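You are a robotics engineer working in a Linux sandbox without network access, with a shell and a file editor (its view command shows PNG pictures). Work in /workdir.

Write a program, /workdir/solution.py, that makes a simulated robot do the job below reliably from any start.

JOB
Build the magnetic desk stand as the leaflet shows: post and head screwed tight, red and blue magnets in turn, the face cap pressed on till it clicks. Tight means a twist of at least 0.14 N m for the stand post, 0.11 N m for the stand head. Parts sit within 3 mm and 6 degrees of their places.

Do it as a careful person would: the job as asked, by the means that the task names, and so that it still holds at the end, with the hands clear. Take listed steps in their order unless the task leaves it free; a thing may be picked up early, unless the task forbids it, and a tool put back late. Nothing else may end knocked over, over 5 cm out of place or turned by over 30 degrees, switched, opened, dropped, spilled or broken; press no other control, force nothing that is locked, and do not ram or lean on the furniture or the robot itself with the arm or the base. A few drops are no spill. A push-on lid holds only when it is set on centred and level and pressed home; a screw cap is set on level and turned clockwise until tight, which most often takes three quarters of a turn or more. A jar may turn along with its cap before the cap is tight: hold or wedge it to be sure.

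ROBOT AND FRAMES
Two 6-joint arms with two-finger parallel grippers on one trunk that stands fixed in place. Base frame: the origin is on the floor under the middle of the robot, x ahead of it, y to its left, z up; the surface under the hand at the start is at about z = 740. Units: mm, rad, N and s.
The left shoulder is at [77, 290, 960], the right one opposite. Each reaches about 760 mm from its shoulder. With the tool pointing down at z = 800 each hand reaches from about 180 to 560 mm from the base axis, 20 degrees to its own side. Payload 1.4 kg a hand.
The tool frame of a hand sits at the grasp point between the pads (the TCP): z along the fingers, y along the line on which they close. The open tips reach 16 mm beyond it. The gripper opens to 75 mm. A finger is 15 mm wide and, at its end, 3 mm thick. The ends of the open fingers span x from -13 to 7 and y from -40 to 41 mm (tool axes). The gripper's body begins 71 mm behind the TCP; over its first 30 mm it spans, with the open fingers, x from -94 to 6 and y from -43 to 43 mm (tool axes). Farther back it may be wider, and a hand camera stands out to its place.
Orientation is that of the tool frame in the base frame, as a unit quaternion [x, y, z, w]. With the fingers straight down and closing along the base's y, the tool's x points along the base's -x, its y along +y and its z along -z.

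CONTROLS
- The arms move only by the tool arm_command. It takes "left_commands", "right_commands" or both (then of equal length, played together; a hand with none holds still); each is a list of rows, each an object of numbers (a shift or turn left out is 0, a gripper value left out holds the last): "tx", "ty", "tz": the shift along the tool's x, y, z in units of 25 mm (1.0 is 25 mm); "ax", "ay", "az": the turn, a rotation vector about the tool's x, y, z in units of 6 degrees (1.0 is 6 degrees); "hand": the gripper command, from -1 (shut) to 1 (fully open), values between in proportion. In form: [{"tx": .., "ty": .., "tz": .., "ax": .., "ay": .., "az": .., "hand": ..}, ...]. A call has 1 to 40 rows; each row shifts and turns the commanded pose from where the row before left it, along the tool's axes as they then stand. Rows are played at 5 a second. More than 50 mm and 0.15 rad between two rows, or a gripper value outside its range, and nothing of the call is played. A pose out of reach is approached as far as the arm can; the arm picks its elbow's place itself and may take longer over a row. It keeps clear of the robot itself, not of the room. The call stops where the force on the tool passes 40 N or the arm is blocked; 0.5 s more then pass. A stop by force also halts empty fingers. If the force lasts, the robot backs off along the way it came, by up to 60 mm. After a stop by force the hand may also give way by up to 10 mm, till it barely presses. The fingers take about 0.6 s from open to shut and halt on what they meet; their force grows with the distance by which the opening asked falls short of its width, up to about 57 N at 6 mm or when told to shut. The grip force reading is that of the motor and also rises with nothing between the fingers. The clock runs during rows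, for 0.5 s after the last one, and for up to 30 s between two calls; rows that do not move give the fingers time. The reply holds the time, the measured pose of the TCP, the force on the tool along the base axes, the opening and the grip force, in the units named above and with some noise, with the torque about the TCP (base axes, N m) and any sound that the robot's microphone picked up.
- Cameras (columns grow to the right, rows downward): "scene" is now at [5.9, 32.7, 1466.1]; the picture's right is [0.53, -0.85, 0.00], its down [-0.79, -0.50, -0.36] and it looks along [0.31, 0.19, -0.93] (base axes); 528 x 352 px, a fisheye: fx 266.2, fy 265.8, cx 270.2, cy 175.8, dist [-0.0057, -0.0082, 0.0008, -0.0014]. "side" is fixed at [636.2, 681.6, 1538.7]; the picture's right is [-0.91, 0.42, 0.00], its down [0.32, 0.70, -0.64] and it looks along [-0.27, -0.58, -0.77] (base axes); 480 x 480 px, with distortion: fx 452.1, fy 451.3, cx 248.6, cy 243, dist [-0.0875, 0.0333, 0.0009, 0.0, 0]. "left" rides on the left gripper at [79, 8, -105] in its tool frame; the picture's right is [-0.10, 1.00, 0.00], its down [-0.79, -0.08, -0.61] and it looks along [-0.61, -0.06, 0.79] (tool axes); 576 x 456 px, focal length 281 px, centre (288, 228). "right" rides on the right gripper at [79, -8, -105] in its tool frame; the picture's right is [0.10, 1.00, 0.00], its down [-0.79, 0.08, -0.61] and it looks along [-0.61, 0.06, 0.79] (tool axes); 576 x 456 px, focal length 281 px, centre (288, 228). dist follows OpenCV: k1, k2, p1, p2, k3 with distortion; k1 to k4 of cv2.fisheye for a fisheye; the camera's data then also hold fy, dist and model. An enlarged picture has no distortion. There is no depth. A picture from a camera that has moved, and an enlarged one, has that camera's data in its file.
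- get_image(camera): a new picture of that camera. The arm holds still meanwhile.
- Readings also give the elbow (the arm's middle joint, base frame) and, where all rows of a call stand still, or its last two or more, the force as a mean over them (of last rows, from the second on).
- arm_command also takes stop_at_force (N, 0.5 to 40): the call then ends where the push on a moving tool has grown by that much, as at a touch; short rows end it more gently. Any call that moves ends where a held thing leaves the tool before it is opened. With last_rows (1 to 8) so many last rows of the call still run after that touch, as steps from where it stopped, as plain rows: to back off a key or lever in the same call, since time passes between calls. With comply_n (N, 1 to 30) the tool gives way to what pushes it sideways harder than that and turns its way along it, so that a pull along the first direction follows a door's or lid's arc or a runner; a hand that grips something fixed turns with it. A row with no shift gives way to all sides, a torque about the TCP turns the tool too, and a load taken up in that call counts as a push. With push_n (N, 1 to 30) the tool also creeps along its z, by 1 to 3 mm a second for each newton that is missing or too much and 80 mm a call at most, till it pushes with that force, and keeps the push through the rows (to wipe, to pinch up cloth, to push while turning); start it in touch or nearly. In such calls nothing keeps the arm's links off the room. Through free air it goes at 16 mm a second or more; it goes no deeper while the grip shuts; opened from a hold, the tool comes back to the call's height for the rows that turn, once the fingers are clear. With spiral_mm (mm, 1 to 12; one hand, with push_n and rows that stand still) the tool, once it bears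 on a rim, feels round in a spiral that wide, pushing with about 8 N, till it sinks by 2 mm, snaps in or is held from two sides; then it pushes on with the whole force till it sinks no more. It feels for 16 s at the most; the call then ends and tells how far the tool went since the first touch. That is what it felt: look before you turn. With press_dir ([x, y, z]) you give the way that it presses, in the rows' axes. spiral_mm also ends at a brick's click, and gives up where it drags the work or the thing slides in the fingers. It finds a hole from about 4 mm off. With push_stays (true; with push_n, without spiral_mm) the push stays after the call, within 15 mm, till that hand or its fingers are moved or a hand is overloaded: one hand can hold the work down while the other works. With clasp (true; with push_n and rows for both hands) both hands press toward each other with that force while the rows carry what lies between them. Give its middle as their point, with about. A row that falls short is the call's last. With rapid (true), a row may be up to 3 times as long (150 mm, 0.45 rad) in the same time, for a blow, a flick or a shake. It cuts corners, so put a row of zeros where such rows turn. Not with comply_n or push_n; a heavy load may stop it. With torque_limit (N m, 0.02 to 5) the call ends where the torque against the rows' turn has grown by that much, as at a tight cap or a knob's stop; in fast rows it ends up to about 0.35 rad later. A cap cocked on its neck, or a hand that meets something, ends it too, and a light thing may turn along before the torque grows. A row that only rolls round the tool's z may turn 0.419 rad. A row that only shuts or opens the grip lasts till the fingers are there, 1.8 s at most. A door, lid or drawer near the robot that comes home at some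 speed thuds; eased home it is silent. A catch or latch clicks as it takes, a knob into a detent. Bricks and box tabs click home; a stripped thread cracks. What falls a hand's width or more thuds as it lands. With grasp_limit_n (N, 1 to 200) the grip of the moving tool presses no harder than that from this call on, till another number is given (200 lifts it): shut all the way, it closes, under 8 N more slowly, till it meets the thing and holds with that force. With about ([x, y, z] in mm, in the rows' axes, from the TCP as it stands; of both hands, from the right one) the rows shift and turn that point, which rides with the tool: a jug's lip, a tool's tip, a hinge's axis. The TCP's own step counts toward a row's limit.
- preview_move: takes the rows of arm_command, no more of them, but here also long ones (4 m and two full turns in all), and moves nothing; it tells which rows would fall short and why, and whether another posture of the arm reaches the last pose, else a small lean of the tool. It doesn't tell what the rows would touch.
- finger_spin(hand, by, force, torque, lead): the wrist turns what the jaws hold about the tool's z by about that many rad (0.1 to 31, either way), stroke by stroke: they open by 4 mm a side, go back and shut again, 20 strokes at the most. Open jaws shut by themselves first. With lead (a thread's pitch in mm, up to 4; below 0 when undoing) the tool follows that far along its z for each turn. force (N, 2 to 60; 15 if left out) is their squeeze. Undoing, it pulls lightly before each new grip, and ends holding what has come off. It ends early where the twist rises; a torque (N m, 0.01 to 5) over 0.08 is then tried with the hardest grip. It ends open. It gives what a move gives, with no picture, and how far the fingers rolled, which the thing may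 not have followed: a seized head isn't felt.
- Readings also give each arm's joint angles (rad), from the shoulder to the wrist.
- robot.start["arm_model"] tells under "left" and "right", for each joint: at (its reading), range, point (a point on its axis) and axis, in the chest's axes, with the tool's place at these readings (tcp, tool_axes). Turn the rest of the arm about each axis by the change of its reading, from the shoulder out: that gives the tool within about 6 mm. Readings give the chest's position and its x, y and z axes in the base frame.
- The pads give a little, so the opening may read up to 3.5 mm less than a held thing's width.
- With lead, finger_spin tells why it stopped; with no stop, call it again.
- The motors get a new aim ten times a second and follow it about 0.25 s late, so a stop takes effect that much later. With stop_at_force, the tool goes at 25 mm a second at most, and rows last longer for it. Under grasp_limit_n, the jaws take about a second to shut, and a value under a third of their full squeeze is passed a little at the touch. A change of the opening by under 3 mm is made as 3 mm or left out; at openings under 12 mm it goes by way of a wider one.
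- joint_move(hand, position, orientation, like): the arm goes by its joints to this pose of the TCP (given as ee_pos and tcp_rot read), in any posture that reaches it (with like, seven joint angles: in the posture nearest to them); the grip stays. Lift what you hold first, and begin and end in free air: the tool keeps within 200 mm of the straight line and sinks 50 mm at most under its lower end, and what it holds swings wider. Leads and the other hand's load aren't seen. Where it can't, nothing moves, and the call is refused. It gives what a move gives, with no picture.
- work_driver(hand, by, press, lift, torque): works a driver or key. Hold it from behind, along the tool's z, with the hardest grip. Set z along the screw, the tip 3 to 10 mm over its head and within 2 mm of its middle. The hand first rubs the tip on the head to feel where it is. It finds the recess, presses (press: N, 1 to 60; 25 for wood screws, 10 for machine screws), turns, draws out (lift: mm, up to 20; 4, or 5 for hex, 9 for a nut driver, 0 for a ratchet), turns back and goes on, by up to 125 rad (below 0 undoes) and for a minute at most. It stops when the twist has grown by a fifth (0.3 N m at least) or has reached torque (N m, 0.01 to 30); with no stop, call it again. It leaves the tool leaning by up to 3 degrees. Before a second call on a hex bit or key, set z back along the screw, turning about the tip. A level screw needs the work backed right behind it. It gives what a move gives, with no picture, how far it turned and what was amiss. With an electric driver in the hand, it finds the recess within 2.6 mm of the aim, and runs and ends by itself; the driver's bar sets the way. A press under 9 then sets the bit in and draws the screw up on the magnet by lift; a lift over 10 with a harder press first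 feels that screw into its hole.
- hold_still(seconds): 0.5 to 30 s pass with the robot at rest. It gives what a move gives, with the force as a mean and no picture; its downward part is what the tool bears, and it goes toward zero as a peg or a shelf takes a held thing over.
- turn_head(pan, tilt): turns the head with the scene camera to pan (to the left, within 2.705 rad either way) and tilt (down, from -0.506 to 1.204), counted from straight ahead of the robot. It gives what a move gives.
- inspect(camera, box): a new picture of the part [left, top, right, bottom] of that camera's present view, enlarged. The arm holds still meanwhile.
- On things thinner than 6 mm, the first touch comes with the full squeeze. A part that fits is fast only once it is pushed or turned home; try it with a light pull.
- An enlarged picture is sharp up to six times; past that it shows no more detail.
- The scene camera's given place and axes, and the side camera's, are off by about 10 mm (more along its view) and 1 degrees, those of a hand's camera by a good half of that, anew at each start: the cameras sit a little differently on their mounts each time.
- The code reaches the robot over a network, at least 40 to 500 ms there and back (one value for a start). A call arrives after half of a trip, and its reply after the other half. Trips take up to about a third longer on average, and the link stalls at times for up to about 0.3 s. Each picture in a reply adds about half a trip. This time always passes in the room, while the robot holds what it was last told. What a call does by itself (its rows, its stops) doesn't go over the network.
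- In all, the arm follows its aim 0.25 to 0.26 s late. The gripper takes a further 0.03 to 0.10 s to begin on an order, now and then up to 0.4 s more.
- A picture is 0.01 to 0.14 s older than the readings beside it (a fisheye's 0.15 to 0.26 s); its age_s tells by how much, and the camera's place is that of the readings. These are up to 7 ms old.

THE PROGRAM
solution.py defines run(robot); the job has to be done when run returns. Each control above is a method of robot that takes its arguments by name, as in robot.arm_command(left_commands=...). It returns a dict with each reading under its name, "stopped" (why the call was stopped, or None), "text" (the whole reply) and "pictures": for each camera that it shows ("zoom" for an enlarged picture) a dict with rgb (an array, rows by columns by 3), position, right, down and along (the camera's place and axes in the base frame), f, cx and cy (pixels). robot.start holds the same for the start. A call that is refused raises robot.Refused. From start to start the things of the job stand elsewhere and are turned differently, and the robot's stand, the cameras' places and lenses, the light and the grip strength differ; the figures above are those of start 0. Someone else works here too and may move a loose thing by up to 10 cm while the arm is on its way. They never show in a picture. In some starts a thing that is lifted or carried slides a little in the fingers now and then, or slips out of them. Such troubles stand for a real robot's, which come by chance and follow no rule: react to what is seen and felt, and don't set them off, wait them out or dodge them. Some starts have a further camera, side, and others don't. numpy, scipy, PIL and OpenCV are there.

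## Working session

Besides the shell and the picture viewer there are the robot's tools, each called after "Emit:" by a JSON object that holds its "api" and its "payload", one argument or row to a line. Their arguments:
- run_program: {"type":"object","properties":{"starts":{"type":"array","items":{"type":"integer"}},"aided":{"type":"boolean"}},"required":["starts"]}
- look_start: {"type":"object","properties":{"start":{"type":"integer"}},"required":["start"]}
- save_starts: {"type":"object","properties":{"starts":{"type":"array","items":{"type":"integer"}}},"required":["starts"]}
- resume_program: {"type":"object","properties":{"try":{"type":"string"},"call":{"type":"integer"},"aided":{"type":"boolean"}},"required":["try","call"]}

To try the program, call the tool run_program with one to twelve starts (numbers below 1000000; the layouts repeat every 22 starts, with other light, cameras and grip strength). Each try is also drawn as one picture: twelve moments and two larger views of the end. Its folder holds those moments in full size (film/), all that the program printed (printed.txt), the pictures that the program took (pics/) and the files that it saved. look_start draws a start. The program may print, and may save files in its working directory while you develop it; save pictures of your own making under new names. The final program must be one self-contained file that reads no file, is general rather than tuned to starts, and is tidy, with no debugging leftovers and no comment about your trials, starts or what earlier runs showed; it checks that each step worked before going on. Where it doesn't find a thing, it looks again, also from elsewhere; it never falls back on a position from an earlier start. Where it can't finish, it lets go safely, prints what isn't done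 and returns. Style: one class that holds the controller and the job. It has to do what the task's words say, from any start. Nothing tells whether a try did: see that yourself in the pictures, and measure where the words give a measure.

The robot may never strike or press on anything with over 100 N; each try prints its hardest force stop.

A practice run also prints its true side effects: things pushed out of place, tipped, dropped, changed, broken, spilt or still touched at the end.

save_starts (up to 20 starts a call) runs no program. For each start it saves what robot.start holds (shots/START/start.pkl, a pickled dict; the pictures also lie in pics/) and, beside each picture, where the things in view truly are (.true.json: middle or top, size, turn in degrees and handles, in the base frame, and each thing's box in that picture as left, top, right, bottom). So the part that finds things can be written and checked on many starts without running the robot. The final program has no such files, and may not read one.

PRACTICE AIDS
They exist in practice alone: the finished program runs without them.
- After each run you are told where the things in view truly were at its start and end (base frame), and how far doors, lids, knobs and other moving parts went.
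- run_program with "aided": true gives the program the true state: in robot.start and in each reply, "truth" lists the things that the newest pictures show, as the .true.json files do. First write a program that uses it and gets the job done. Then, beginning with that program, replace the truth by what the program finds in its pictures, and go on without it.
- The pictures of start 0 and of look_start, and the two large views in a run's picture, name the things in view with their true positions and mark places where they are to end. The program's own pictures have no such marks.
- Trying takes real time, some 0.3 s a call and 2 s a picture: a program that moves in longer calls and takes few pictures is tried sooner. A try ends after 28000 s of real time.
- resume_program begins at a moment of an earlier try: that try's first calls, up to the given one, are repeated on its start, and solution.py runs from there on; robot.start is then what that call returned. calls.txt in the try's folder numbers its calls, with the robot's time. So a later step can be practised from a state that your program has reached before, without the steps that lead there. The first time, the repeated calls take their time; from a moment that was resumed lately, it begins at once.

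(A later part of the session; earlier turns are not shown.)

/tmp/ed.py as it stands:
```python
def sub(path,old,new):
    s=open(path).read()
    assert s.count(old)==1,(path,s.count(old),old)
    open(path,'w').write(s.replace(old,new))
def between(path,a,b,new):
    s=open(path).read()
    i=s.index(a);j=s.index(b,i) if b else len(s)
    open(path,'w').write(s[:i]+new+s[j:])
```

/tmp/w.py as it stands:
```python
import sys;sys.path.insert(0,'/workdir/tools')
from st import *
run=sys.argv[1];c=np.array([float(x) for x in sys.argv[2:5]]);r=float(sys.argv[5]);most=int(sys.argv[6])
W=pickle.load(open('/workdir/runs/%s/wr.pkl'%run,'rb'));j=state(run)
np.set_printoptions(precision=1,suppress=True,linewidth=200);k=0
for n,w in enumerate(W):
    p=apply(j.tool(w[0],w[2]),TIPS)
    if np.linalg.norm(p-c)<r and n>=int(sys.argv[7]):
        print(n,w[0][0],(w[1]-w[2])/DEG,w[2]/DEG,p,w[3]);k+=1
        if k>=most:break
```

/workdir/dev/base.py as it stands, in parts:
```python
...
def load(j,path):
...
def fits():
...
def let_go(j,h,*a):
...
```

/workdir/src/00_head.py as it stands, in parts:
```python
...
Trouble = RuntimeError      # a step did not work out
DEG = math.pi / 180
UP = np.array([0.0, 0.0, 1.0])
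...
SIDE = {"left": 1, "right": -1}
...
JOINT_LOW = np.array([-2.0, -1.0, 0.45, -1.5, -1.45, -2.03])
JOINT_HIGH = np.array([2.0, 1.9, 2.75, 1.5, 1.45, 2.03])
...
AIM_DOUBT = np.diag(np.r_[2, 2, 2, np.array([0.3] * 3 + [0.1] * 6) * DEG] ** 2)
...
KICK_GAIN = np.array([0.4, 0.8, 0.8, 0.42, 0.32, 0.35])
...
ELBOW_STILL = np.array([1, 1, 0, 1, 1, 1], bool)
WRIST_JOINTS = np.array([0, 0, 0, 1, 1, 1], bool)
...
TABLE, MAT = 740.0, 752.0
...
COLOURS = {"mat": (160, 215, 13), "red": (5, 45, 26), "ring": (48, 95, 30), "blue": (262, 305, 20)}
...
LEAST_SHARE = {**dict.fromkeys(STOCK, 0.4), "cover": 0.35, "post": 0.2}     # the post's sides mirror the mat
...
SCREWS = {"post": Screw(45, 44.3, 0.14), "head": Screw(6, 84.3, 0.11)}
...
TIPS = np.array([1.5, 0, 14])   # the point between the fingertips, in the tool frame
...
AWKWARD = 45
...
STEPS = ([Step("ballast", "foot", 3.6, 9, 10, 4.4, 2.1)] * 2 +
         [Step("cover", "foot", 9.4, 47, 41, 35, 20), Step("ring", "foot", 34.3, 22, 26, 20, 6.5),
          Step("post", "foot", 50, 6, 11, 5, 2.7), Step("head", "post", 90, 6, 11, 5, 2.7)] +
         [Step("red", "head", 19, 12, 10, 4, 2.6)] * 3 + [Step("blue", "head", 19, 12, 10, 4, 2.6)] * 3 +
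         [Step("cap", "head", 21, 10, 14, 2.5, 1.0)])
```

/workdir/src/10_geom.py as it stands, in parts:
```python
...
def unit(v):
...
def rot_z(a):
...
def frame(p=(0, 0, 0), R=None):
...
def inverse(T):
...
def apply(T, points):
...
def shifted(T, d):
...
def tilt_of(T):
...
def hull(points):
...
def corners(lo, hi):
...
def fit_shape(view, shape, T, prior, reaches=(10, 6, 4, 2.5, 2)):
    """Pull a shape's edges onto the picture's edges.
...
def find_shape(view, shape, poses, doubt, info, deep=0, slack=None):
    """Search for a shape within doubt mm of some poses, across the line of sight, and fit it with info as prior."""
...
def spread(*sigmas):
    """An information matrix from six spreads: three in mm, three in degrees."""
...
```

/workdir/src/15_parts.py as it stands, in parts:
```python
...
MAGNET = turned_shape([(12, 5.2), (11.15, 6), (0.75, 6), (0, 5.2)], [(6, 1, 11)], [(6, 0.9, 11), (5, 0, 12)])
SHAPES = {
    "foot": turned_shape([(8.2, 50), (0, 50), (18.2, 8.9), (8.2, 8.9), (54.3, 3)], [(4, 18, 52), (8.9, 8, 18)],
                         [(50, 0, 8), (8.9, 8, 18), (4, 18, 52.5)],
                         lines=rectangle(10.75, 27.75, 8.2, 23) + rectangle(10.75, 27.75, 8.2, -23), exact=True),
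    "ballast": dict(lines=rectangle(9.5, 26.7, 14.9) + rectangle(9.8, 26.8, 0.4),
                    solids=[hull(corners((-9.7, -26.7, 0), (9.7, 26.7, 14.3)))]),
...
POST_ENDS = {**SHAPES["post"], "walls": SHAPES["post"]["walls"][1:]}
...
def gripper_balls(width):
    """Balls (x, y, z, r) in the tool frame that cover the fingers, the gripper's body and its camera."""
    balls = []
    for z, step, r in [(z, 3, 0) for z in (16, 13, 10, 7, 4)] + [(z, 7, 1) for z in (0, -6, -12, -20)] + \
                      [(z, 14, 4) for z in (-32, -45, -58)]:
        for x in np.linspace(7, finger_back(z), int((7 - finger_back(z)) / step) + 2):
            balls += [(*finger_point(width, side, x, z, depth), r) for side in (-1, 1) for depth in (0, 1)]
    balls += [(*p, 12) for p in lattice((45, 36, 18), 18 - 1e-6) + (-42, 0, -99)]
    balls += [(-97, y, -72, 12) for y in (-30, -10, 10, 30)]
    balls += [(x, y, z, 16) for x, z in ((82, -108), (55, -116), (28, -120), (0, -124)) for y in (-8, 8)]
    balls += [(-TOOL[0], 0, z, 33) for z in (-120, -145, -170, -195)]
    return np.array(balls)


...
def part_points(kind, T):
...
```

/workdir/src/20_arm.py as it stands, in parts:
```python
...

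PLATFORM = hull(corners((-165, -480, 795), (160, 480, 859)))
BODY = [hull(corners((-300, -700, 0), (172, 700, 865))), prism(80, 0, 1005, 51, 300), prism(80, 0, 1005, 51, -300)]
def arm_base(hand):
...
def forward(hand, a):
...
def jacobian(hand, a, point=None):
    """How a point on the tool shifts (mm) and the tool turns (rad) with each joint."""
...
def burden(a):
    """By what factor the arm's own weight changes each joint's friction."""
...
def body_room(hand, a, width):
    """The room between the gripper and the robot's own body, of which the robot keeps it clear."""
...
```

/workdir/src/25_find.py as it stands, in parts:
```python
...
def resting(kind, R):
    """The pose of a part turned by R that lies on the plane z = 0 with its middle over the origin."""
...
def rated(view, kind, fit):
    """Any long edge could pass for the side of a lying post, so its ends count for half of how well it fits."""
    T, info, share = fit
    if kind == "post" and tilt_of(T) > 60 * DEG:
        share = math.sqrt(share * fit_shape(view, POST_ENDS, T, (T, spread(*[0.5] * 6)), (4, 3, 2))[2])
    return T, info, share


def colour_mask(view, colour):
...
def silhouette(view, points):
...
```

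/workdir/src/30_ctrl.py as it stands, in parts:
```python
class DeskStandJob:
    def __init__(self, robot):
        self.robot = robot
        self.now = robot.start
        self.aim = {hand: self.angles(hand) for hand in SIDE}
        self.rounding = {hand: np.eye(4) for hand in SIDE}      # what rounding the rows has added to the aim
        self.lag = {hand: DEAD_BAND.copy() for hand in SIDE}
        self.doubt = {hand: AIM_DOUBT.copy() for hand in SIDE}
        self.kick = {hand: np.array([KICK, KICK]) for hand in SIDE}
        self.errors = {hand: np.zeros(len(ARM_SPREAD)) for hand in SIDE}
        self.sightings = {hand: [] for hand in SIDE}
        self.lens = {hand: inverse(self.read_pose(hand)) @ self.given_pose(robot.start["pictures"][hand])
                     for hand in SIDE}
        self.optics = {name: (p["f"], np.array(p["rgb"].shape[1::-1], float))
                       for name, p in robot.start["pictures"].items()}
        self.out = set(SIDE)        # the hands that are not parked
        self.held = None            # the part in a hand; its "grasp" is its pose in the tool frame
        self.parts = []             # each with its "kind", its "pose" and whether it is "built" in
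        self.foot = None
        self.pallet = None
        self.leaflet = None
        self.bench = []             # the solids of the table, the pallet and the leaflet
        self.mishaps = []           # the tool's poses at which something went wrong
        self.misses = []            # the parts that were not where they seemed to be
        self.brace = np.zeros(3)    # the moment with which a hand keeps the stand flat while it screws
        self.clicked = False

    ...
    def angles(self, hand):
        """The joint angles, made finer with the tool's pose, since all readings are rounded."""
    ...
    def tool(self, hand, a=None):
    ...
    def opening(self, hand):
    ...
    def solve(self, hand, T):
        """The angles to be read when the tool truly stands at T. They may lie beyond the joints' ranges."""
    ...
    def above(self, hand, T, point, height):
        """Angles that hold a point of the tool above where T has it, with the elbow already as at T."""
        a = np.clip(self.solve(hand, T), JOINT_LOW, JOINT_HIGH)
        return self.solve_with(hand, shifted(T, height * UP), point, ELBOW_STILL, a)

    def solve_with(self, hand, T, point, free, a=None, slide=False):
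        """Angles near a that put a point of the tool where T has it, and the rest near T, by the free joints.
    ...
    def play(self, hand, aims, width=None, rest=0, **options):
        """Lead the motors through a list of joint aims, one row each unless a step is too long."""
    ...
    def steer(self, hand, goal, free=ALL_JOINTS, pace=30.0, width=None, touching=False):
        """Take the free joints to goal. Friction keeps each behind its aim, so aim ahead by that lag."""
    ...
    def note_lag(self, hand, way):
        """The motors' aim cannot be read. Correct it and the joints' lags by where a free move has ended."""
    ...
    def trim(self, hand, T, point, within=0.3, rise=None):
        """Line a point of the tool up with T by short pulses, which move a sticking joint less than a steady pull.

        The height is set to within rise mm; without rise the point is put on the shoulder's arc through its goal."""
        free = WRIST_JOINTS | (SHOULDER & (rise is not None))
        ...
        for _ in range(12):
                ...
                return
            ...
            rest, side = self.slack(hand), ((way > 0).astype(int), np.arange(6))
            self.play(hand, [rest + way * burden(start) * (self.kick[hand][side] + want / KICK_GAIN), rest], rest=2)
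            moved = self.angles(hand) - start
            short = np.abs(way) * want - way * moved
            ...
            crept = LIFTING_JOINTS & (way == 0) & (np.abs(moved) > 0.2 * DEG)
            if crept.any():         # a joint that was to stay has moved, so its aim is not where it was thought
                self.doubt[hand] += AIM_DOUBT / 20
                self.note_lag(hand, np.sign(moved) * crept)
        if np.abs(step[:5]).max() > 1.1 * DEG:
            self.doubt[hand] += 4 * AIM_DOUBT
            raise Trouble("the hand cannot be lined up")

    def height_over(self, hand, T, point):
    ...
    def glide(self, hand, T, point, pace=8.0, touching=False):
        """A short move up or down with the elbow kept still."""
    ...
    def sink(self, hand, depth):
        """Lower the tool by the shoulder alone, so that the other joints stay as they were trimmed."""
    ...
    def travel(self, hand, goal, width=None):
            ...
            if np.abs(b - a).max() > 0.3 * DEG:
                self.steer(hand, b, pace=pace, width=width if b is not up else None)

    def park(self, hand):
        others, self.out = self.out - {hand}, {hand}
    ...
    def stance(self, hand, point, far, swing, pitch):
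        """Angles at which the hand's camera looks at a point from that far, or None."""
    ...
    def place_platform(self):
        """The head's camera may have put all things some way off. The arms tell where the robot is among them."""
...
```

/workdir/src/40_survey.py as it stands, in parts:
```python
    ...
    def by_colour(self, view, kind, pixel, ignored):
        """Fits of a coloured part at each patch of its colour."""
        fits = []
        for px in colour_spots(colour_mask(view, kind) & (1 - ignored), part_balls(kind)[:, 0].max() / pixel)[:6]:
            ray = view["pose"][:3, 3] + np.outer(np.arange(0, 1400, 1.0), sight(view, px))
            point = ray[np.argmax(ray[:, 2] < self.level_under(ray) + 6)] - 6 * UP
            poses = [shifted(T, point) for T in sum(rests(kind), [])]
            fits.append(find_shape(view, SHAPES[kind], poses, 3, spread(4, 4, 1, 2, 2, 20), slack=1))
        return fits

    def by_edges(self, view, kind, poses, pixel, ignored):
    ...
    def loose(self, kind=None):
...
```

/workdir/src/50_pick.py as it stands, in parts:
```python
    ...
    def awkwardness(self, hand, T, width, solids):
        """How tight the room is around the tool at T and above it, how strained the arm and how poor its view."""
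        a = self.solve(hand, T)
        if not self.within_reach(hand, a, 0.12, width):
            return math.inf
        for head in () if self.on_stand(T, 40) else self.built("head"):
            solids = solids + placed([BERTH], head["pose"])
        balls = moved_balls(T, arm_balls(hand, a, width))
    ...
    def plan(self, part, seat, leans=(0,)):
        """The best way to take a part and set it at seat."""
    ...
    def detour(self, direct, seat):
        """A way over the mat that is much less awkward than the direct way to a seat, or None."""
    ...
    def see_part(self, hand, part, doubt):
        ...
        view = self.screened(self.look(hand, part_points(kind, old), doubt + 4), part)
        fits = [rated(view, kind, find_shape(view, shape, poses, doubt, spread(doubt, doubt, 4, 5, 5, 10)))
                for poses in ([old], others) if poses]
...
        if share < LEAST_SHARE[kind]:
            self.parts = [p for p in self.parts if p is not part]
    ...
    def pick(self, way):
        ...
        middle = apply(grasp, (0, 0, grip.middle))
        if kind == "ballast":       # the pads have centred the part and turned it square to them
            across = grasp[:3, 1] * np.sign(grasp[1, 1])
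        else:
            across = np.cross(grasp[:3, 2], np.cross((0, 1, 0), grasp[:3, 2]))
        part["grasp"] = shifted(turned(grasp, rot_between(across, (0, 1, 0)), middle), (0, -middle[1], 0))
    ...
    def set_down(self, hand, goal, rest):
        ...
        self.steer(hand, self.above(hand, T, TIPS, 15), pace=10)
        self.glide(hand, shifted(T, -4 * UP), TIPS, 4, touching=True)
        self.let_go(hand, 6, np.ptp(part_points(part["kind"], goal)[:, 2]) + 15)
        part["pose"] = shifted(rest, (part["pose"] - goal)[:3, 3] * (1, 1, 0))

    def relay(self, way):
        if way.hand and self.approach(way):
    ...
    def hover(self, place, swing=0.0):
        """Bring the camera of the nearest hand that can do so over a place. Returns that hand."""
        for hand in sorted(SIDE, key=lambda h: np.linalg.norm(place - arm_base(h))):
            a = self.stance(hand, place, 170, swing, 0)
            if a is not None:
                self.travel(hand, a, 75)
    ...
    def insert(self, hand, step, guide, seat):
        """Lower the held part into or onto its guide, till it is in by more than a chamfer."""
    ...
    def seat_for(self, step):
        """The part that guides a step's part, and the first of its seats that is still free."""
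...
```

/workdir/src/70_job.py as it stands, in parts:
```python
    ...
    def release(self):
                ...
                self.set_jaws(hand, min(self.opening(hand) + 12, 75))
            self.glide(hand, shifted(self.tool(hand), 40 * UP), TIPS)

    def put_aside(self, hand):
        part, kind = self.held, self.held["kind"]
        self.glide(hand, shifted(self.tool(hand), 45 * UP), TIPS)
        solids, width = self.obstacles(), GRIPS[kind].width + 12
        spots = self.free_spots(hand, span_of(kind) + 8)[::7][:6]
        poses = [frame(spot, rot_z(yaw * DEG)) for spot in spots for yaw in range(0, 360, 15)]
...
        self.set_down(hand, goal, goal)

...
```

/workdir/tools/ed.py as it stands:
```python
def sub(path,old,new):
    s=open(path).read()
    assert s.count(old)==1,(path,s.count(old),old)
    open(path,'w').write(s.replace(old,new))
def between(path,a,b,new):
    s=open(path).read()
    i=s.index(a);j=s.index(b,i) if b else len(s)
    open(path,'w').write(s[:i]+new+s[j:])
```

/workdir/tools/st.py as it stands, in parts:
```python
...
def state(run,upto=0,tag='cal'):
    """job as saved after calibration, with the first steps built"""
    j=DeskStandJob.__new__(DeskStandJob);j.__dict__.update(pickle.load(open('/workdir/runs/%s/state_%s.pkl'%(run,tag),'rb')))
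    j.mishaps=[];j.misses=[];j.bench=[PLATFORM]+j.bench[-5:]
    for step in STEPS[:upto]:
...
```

```bash
cd /workdir && cat runs/042_start81/log.txt
```

```text
1.50 [0.19 0.13 0.26] [0.08 0.1  0.3 ] [0.22 0.11 0.13] [0.08 0.11 0.27]
2 [0.23 0.29 0.41] [0.07 0.24 0.42] [0.19 0.43 0.32] [0.24 0.35 0.29]
2.50 [0.63 0.55 0.69] [0.52 0.6  0.38] [0.7  0.66 0.66] [0.71 0.51 0.41]
3 [0.8  0.53 0.83] [0.51 0.67 0.58] [1.1  0.78 0.69] [0.76 0.65 0.62]
3.50 [1.07 0.83 0.71] [1.04 0.77 0.8 ] [0.55 0.69 0.69] [0.89 0.58 0.79]
4 [0.79 0.8  0.83] [0.51 0.69 0.73] [1.04 0.77 0.7 ] [1.07 0.79 0.56]
5 [0.71 0.49 0.76] [0.68 0.69 0.7 ] [1.37 0.78 0.67] [1.31 0.69 0.62]
6 [0.86 0.68 0.78] [0.54 0.68 0.78] [0.74 0.69 0.67] [0.88 0.69 0.58]
1.50 [ 0.   -0.09  0.  ] [0.01 0.   0.  ] [ 0.2  -0.08 -0.02] [0.1  0.   0.03]
2 [ 0.3  -0.08  0.01] [0.11 0.   0.  ] [ 0.43 -0.08 -0.02] [0.19 0.   0.03]
2.50 [ 0.52 -0.08  0.01] [ 0.57 -0.   -0.01] [ 0.67 -0.   -0.  ] [0.38 0.   0.  ]
3 [ 0.8  0.  -0. ] [ 0.39 -0.03 -0.01] [ 1.   -0.02 -0.  ] [ 0.7  0.  -0. ]
3.50 [0.78 0.01 0.01] [ 0.63  0.   -0.  ] [ 1.02  0.   -0.03] [ 0.77  0.11 -0.01]
4 [ 0.68  0.08 -0.02] [ 0.63  0.03 -0.03] [1.1  0.03 0.  ] [ 1.21 -0.02 -0.01]
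5 [ 0.32 -0.   -0.01] [ 0.48 -0.02  0.04] [ 1.   -0.02  0.03] [1.51 0.01 0.01]
6 [1.   0.01 0.01] [ 0.62  0.   -0.  ] [ 0.63  0.   -0.  ] [ 0.98 -0.02 -0.  ]
```

```bash
cd /workdir && python3 /tmp/w.py 041_start72 460 209 765 45 7 660; python3 - <<'EOF'
import re,glob
for d in sorted(glob.glob('/workdir/runs/03[6-9]_*')+glob.glob('/workdir/runs/04[01]*')):
    L=open(d+'/log.txt').read().split('\n')
    for i,l in enumerate(L):
        if l.startswith('SETDOWN'):
            p=[x for x in L[:i] if x.startswith('PICK')][-1].split();r=[x for x in L[:i] if x.startswith(' release')][-1]
            nx=[x for x in L[i:] if x.startswith(' see') or x.startswith('TROUBLE')][:1]
            print(d[-11:].replace('_start',':'),p[1],p[2][0],'p'+p[6],'l'+p[8],re.sub(r'\.\d+','',' '.join(l.split('[')[1].split(']')[0].split()[:2])),r.split(' z ')[1].replace(' ',''),'->',nx and nx[0].split()[-1] if nx and 'see' in nx[0][:5] else 'T')
EOF
```

```text
692 r [-0.4  2.4 -1.5 -0.1  0.9  1. ] [52.4 68.5 45.7 22.  -1.3 -1.3] [460.4 215.6 797.4] [-0.5, 0.5, 1.0]
693 r [-0.4  2.1 -1.6  0.9 -0.6  0.1] [52.6 70.1 45.  22.7 -1.8 -1.4] [458.1 212.7 783.4] [-2.1, -4.5, 1.3]
694 r [-0.4  2.1 -0.2 -0.6 -0.2 -0. ] [52.6 72.  45.  20.3 -1.6 -1.4] [459.1 214.9 768.1] [-0.9, -0.3, 0.9]
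695 r [-0.3 -0.2 -0.2  0.  -0.  -0.1] [52.5 71.9 45.  20.3 -1.6 -1.3] [459.8 214.8 768.8] [0.6, 0.9, -1.0]
696 r [-0.3 -0.3 -0.2  0.  -0.1  0.1] [52.5 71.9 45.  20.2 -1.5 -1.4] [459.9 214.8 768.8] [2.1, 3.2, 0.5]
697 r [-0.2 -1.9 -0.   1.  -0.  -0. ] [52.4 68.9 44.8 22.6 -1.5 -1.4] [461.5 215.7 797.6] [1.7, 3.4, -0.3]
701 l [ 0.3  1.3  0.6 -0.8 -0.8  0.7] [-11.2  23.1 128.1  -7.7   1.   -3.1] [461.  212.7 785.5] [-0.1, 0.2, 1.7]
036:24 head l p-52 l37 470 347 5.1[-2.7,-0.6,2.7] -> 37.22
036:24 red l p-30 l12 443 408 0.4[-2.0,-1.1,2.1] -> 0.17
036:27 red r p80 l90 375 -58 4.9[-1.5,-1.4,1.9] -> 90.00
036:27 red l p-40 l12 458 263 0.3[-2.4,0.9,2.3] -> 0.08
036:36 blue r p75 l90 279 18 6.5[-0.3,-0.7,2.4] -> 90.00
036:36 blue r p90 l90 436 -223 6.3[-2.3,-1.1,4.3] -> 90.00
036:36 blue r p-40 l0 303 -17 -4.1[-0.6,-3.1,0.9] -> 0.08
036:37 blue r p80 l90 286 14 4.3[-0.1,-0.2,0.9] -> 90.00
036:37 blue r p90 l90 409 -224 7.8[-2.0,1.3,3.9] -> 90.00
036:37 blue r p-45 l0 271. -1 7.2[-2.0,-2.1,7.8] -> 0.01
037:28 red l p-45 l12 451 383 0.5[-3.8,-1.1,2.3] -> 0.05
037:28 blue l p-40 l0 451 383 -0.8[-2.8,-1.0,1.2] -> 0.05
037:28 blue r p45 l0 431 183 -0.8[-1.1,-1.0,0.6] -> 0.02
037:28 cap r p65 l0 431 -56 -1.3[0.2,-0.4,2.3] -> 0.06
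037:33 red r p15 l0 311 -17 -1.8[-0.2,-1.3,1.4] -> 0.04
037:35 red r p45 l0 358 11 0.4[-0.7,-0.6,3.8] -> 0.06
037:35 blue l p45 l0 460 290 -1.6[-2.4,-0.6,2.3] -> 0.06
038:39 blue r p90 l90 388 -81. 5.3[-0.7,-0.1,1.8] -> 90.00
038:39 blue r p-40 l12 272 -39 0.1[-1.4,-0.6,3.5] -> 0.07
038:45 post l p10 l0 366 63 17.1[-3.0,3.5,11.5] -> 0.10
039:42 red l p40 l0 398 -111 -2.0[-0.7,0.2,0.5] -> 0.09
039:43 blue r p20 l0 427 -168 -0.8[-1.4,-1.0,1.6] -> 0.05
040:44 red r p130 l90 463 -245 7.4[-2.8,-0.3,2.4] -> 90.00
040:44 red r p90 l90 358 -24 2.8[-1.5,-1.8,2.2] -> 90.00
040:44 red r p55 l12 444 190 -0.3[-2.0,-3.4,2.5] -> 0.02
040:49 post l p-45 l0 458 333 -0.7[-2.2,-0.5,2.2] -> 0.19
040:49 red l p75 l90 432 253 5.4[-2.0,0.5,1.8] -> 90.00
040:49 red l p-45 l12 458 333 0.0[-2.7,-0.8,1.8] -> 0.05
040:49 blue l p25 l0 438 293 -1.2[-1.5,-0.4,4.6] -> 0.07
040:55 post r p-50 l0 460 -210 -1.5[-2.3,-1.2,1.9] -> 0.17
040:56 post l p130 l90 398 168 10.3[-3.3,2.1,6.5] -> 90.00
040:56 post r p-50 l0 403 -11 -2.2[-1.5,-3.3,2.8] -> 0.06
040:56 blue l p105 l90 416 128 5.0[-1.0,0.9,2.3] -> 90.00
040:56 blue r p-40 l12 445 -191 3.3[-3.6,-1.6,3.7] -> 0.03
040:59 post l p55 l90 462 268 12.5[-2.3,0.2,3.5] -> 90.00
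040:59 post l p50 l0 305 -6 11.1[-1.9,4.7,7.4] -> 90.00
041:68 red l p10 l0 342 15 -0.9[-2.4,0.1,2.0] -> 0.07
041:68 head l p-47 l37 466 375 4.2[-0.6,0.6,1.6] -> 37.41
041:71 red r p5 l90 356 -71 21.9[1.3,2.9,10.7] -> 90.00
041:71 red l p-40 l0 456 354 -1.0[-0.7,-0.6,1.6] -> 0.09
041:72 red l p-45 l12 459 309 -0.6[-0.5,1.0,1.2] -> 0.02
041:72 blue r p45 l0 459 208 4.4[-0.9,-0.3,0.9] -> 90.00
041:72 blue l p-40 l12 459 309 -0.4[-2.5,1.2,1.0] -> 0.02
041:72 blue l p90 l90 458 323 4.8[-1.8,-1.0,1.3] -> 90.00
041:72 blue l p0 l90 459 248 -1.2[-1.2,1.0,1.6] -> 90.00
041:72 blue l p0 l90 459 343 12.5[-10.7,-3.8,17.8] -> 90.00
041:72 blue l p90 l90 433 169 4.7[-1.9,0.0,3.1] -> 90.00
041:72 blue l p-40 l12 459 309 -1.2[-1.5,0.4,0.9] -> 0.03
041:72 cap r p60 l0 439 -30 -1.3[-1.3,-1.4,3.6] -> 0.16
041:80 blue r p75 l90 273. 28 3.8[-1.3,-3.0,1.4] -> 90.00
041:80 blue l p60 l12 458 -226 0.6[-1.3,1.1,1.1] -> 0.06
041:81 blue r p80 l90 300 12 4.4[-1.7,-1.7,1.6] -> T
041:81 blue l p55 l12 460 298 1.1[-4.4,0.1,6.9] -> 0.04
```

```bash
cd /workdir && rm -rf backup_041 && cp -r src backup_041 && python3 - <<'EOF'
import sys;sys.path.insert(0,'tools')
from ed import sub
H,F,C,S,P,W,J,A,G=['src/'+n+'.py' for n in('00_head','25_find','30_ctrl','40_survey','50_pick','60_screw','70_job','20_arm','15_parts')]
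# 1 platform and camera
sub(A,"PLATFORM = hull(corners((-165, -480, 795), (160, 480, 859)))","PLATFORM = hull(corners((-165, -480, 0), (162, 480, 860)))      # taken down to the floor: a hand would hook under it")
sub(G,"""    balls += [(x, y, z, 16) for x, z in ((82, -108), (55, -116), (28, -120), (0, -124)) for y in (-8, 8)]
""","""    stalk = (84, -110, 24), (55, -116, 16), (28, -120, 16), (0, -124, 16)
    balls += [(x, y, z, r) for x, z, r in stalk for y in (-8, 8)]
""")
# 2 grasp
sub(P,'''        if kind == "ballast":       # the pads have centred the part and turned it square to them
            across = grasp[:3, 1] * np.sign(grasp[1, 1])
        else:
''','''        axis = np.argmax(np.abs(grasp[1, :3]))      # the pads have centred the part and turned it square to them
        if kind == "ballast" or abs(grasp[1, 2]) > 0.72:
            across = grasp[:3, axis] * np.sign(grasp[1, axis])
        else:
''')
# 3 guard
sub(C,'''        a = np.clip(self.solve(hand, T), JOINT_LOW, JOINT_HIGH)
        return self.solve_with(hand, shifted(T, height * UP), point, ELBOW_STILL, a)
''','''        a = self.solve(hand, T)
        if np.any(a < JOINT_LOW - 0.08) or np.any(a > JOINT_HIGH + 0.08):
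            raise Trouble("the place is out of reach")
        return self.solve_with(hand, shifted(T, height * UP), point, ELBOW_STILL, a.clip(JOINT_LOW, JOINT_HIGH))
''')
# 4 put_aside
sub(J,'''        poses = [frame(spot, rot_z(yaw * DEG)) for spot in spots for yaw in range(0, 360, 15)]
        goal = min(poses, key=lambda T: self.awkwardness(hand, T @ inverse(part["grasp"]), width, solids))
''','''        lies = [np.eye(3)] + [part["pose"][:3, :3]] * (tilt_of(part["pose"]) > 25 * DEG)
        poses = [shifted(resting(kind, rot_z(yaw * DEG) @ R), spot)
                 for R in lies for spot in spots for yaw in range(0, 360, 15)]
        goal = min(poses, key=lambda T: self.awkwardness(hand, T @ inverse(part["grasp"]), width, solids))
''')
# 5 set_down
sub(P,'''        self.glide(hand, shifted(T, -4 * UP), TIPS, 4, touching=True)
        self.let_go(hand, 6,''','''        self.glide(hand, shifted(T, -4 * UP), TIPS, 4, touching=True)
        for _ in range(2):
            if self.height_over(hand, T, TIPS) > 1.5 and self.now[hand + "_wrist_force"][2] < 2.5:
                self.sink(hand, self.height_over(hand, T, TIPS) + 5)
        self.let_go(hand, 6,''')
# 6 hover
sub(P,'''        for hand in sorted(SIDE, key=lambda h: np.linalg.norm(place - arm_base(h))):
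            a = self.stance(hand, place, 170, swing, 0)
''','''        hands = sorted(SIDE, key=lambda h: np.linalg.norm(place - arm_base(h)))
        for (turn, pitch), hand in itertools.product(((swing, 0), (0, 30 * DEG)), hands):
            a = self.stance(hand, place, 170, turn, pitch)
''')
# 7 see_part
sub(P,'''        fits = [rated(view, kind, find_shape(view, shape, poses, doubt, spread(doubt, doubt, 4, 5, 5, 10)))
                for poses in ([old], others) if poses]
        seen, info, share = max(fits, key=lambda fit: fit[2] + 0.05 * (fit is fits[0] and kind in COLOURS))
''','''        fits = []
        for wide, deep in ((doubt, 0), (doubt + 8, MAT - TABLE)):       # by the pallet's rim, it may be on it or off it
            fits += [rated(view, kind, find_shape(view, shape, poses, wide, spread(wide, wide, 4 + deep, 5, 5, 10), deep))
                     for poses in ([old], others) if poses]
            seen, info, share = max(fits, key=lambda fit: fit[2] + 0.05 * (fit is fits[0] and kind in COLOURS))
            if share > LEAST_SHARE[kind] + 0.12:
                break
''')
sub(F,'''    """Any long edge could pass for the side of a lying post, so its ends count for half of how well it fits."""
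    T, info, share = fit
    if kind == "post" and tilt_of(T) > 60 * DEG:
        share = math.sqrt(share * fit_shape(view, POST_ENDS, T, (T, spread(*[0.5] * 6)), (4, 3, 2))[2])
''','''    """A fit, marked down where other things have the same edges."""
    T, info, share = fit
    if kind == "post" and tilt_of(T) > 60 * DEG:        # any long edge could pass for its side, but not for its ends
        share = math.sqrt(share * fit_shape(view, POST_ENDS, T, (T, spread(*[0.5] * 6)), (4, 3, 2))[2])
    if SHAPES[kind] is MAGNET:
        inside = silhouette(view, part_points(kind, T))
        areas = {colour: np.count_nonzero(colour_mask(view, colour) & inside) for colour in ("red", "blue")}
        share *= areas[kind] == max(areas.values())
''')
# 8 trim
sub(C,'''            self.play(hand, [rest + way * burden(start) * (self.kick[hand][side] + want / KICK_GAIN), rest], rest=2)
''','''            pulse = way * burden(start) * (self.kick[hand][side] + want / KICK_GAIN)
            self.play(hand, [rest + pulse, rest], rest=2)
''')
sub(C,'''            if crept.any():         # a joint that was to stay has moved, so its aim is not where it was thought
                self.doubt[hand] += AIM_DOUBT / 20
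                self.note_lag(hand, np.sign(moved) * crept)
        if np.abs(step[:5]).max() > 1.1 * DEG:
''','''            sprung = WRIST_JOINTS & (np.abs(pulse) > 3.2 * DEG) & (way * moved < 0.15 * DEG)
            if crept.any() or sprung.any():     # the aim that pulls this joint is not where it was thought
                self.doubt[hand] += AIM_DOUBT / (8 if sprung.any() else 20)
                self.note_lag(hand, np.sign(moved) * crept - way * sprung)
        if np.abs(step[:5]).max() > 1.1 * DEG or abs(step[1]) > enough[1] + 0.4 * DEG:
''')
EOF
cat > /tmp/s.py <<'EOF'
import sys;sys.path.insert(0,'/workdir/tools')
from st import *
def sine(h,a):
    J=jacobian(h,a,apply(forward(h,a),TIPS))[:3]
    return np.linalg.norm(np.cross(unit(J[:,1]),unit(J[:,3])))
for a in([13.9,30.6,139.1,-37.8,-17.3,13.5],[-11.2,38.6,135.6,-28.8,32.8,88.8],[52.6,72,45,20.3,-1.6,-1.4],[1,47.8,86.6,32.1,0,0],[-46.5,71,45.8,23.5,-2.4,.2]):print(a,sine('left',np.array(a)*DEG))
out=[]
for d in sorted(glob.glob('runs/03[6-9]_*')+glob.glob('runs/04[01]*')):
    WR=pickle.load(open(d+'/wr.pkl','rb'))
    for p,w in zip(WR,WR[1:]):
        if w[5] and not p[5]:out.append((round(sine(p[0],p[2]),2),d[5:8]+':'+d.split('start')[1],w[5]))
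print(len(out),[(float(a),b,c) for a,b,c in sorted(out)[:25]])
EOF
python3 /tmp/s.py
```

```text
[13.9, 30.6, 139.1, -37.8, -17.3, 13.5] 0.4180821565756519
[-11.2, 38.6, 135.6, -28.8, 32.8, 88.8] 0.45576876738864747
[52.6, 72, 45, 20.3, -1.6, -1.4] 0.6491757290089901
[1, 47.8, 86.6, 32.1, 0, 0] 0.8710749233997712
[-46.5, 71, 45.8, 23.5, -2.4, 0.2] 0.6821255000623716
501 [(0.38, '038:39', 'blue'), (0.4, '041:72', 'blue'), (0.42, '041:72', 'red'), (0.43, '037:28', 'red'), (0.43, '040:49', 'red'), (0.45, '036:36', 'blue'), (0.45, '040:49', 'post'), (0.46, '041:71', 'red'), (0.49, '041:68', 'head'), (0.51, '036:24', 'head'), (0.51, '041:72', 'blue'), (0.54, '037:28', 'blue'), (0.55, '036:37', 'blue'), (0.55, '037:28', 'cap'), (0.56, '038:31', 'head'), (0.56, '040:56', 'blue'), (0.57, '041:78', 'blue'), (0.58, '037:35', 'red'), (0.6, '040:56', 'red'), (0.6, '040:56', 'red'), (0.6, '041:78', 'red'), (0.6, '041:78', 'red'), (0.61, '037:28', 'blue'), (0.61, '037:35', 'blue'), (0.61, '037:35', 'cap')]
```

```bash
cd /workdir && python3 - <<'EOF'
import sys;sys.path.insert(0,'tools')
from ed import sub
H,F,C,S,P,W,J,A,G=['src/'+n+'.py' for n in('00_head','25_find','30_ctrl','40_survey','50_pick','60_screw','70_job','20_arm','15_parts')]
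sub(C,'''        self.rounding = {''','''        self.waypoint = dict(self.aim)                          # where each arm last stood in free air
        self.rounding = {''')
sub(C,'''                self.steer(hand, b, pace=pace, width=width if b is not up else None)
''','''                self.steer(hand, b, pace=pace, width=width if b is not up else None)
            self.waypoint[hand] = b
''')
sub(J,'''            self.glide(hand, shifted(self.tool(hand), 40 * UP), TIPS)

    def put_aside(self, hand):
        part, kind = self.held, self.held["kind"]
        self.glide(hand, shifted(self.tool(hand), 45 * UP), TIPS)
''','''            self.back_off(hand)

    def back_off(self, hand):
        """Lift the hand. Close to the robot's body it goes back the way it came instead."""
        if body_room(hand, self.angles(hand), self.opening(hand)) < 15:
            self.steer(hand, self.waypoint[hand], pace=8)
        else:
            self.glide(hand, shifted(self.tool(hand), 45 * UP), TIPS)

    def put_aside(self, hand):
        part, kind = self.held, self.held["kind"]
        self.back_off(hand)
''')
sub('tools/st.py',"j.bench=[PLATFORM]+j.bench[-5:]","j.bench=j.bench[-5:];j.place_platform()")
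EOF
cat > tools/fullplan.py <<'EOF'
"""plans every step incl. detours, as fetch would; prints the costly ones"""
import sys;sys.path.insert(0,'/workdir/tools')
from st import *
for run in sys.argv[1:]:
    j=state(run,0);out=[];t0=time.time()
    for step in STEPS:
        g,seat=j.seat_for(step);txt='';worst=0
        for k in range(5):
            ws=[]
            for p in j.loose(step.kind):
                if all(w.cost>6 for w in ws):ws.append(j.plan(p,g['pose']@seat))
            if not ws:txt+='MISSING';worst=999;w=None;break
            w=min(ws,key=lambda w:w.cost)
            d=next(filter(None,(j.detour(x,g['pose']@seat) for x in ws if x.cost==w.cost>AWKWARD)),None)
            worst=max(worst,w.cost)
            if not k:txt=str(w.part['pose'][:2,3].astype(int))
            if not d:txt+='%.0f'%w.cost;break
            txt+='(%.0f)%s%.0f>'%(w.cost,'S' if tilt_of(d.rest)>.3 else 'R',d.cost);d.part['pose']=d.rest;j.out={d.hand}
        if worst>35:out.append(step.kind+txt)
        if w is None:continue
        p=w.part;p['built']=True;p['seat']=seat;p['pose']=shifted(g['pose']@seat,-5.7*UP*(step.kind in SCREWS))
        if w.hand:j.out={w.hand}
    print(run,int(run.split('start')[1])%22,' '.join(out),'%.0fs'%(time.time()-t0),flush=True)
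EOF
export OMP_NUM_THREADS=1 OPENBLAS_NUM_THREADS=1
(timeout 560 python3 tools/fullplan.py 041_start78 041_start71 041_start68 040_start49 040_start56 036_start24 > /tmp/fp1.txt 2>&1 &
timeout 560 python3 tools/fullplan.py 041_start80 041_start81 041_start72 038_start39 039_start40 036_start27 > /tmp/fp2.txt 2>&1; wait); cat /tmp/fp1.txt /tmp/fp2.txt
```

```text
041_start78 12 blue[329 -15](inf)S12>(61)R25>25 31s
041_start71 5 red[212 133](inf)S24>(72)R39>6 26s
041_start68 2 head[239  94](inf)S-22>1 18s
040_start49 5 red[207 121](inf)S30>(63)R33>6 26s
040_start56 12 blue[337  22](inf)S31>(118)R32>24 32s
036_start24 2 head[222  67](inf)S-22>1 17s
041_start80 14 blue[207 -65](inf)S33>(89)S18>(82)R21>20 37s
041_start81 15 red[561 -15]inf blue[ 240 -184](inf)S32>(89)R32>26 34s
041_start72 6 red[373 144](75)R32>11 blue[ 674 -103](58)R31>32 blue[377  33](inf)R33>33 cap[ 708 -201](94)R71>10 26s
038_start39 17  12s
039_start40 18  11s
036_start27 5 red[229 126](inf)S31>(64)R32>6 26s
```

```bash
cd /workdir && ls && wc -l src/*.py && cat build.sh && ls runs | tail -20
```

```text
__pycache__
backup_041
build.sh
dev
pics
runs
shots
solution.py
src
start0
tools
v
    93 src/00_head.py
   335 src/10_geom.py
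   144 src/15_parts.py
    95 src/20_arm.py
   115 src/25_find.py
   403 src/30_ctrl.py
   186 src/40_survey.py
   364 src/50_pick.py
   143 src/60_screw.py
   104 src/70_job.py
     4 src/90_run.py
  1986 total
#!/bin/bash
# usage: build.sh [dev tail file]; without one builds the final program
cd /workdir
if [ -n "$1" ]; then cat src/[0-8]*.py "$@" > solution.py; else cat src/*.py > solution.py; fi
python3 -m py_compile solution.py
039_start41
039_start42
039_start43
039_start48
039_start53
040_start34
040_start44
040_start49
040_start55
040_start56
040_start59
041_start66
041_start67
041_start68
041_start71
041_start72
041_start78
041_start80
041_start81
042_start81
```

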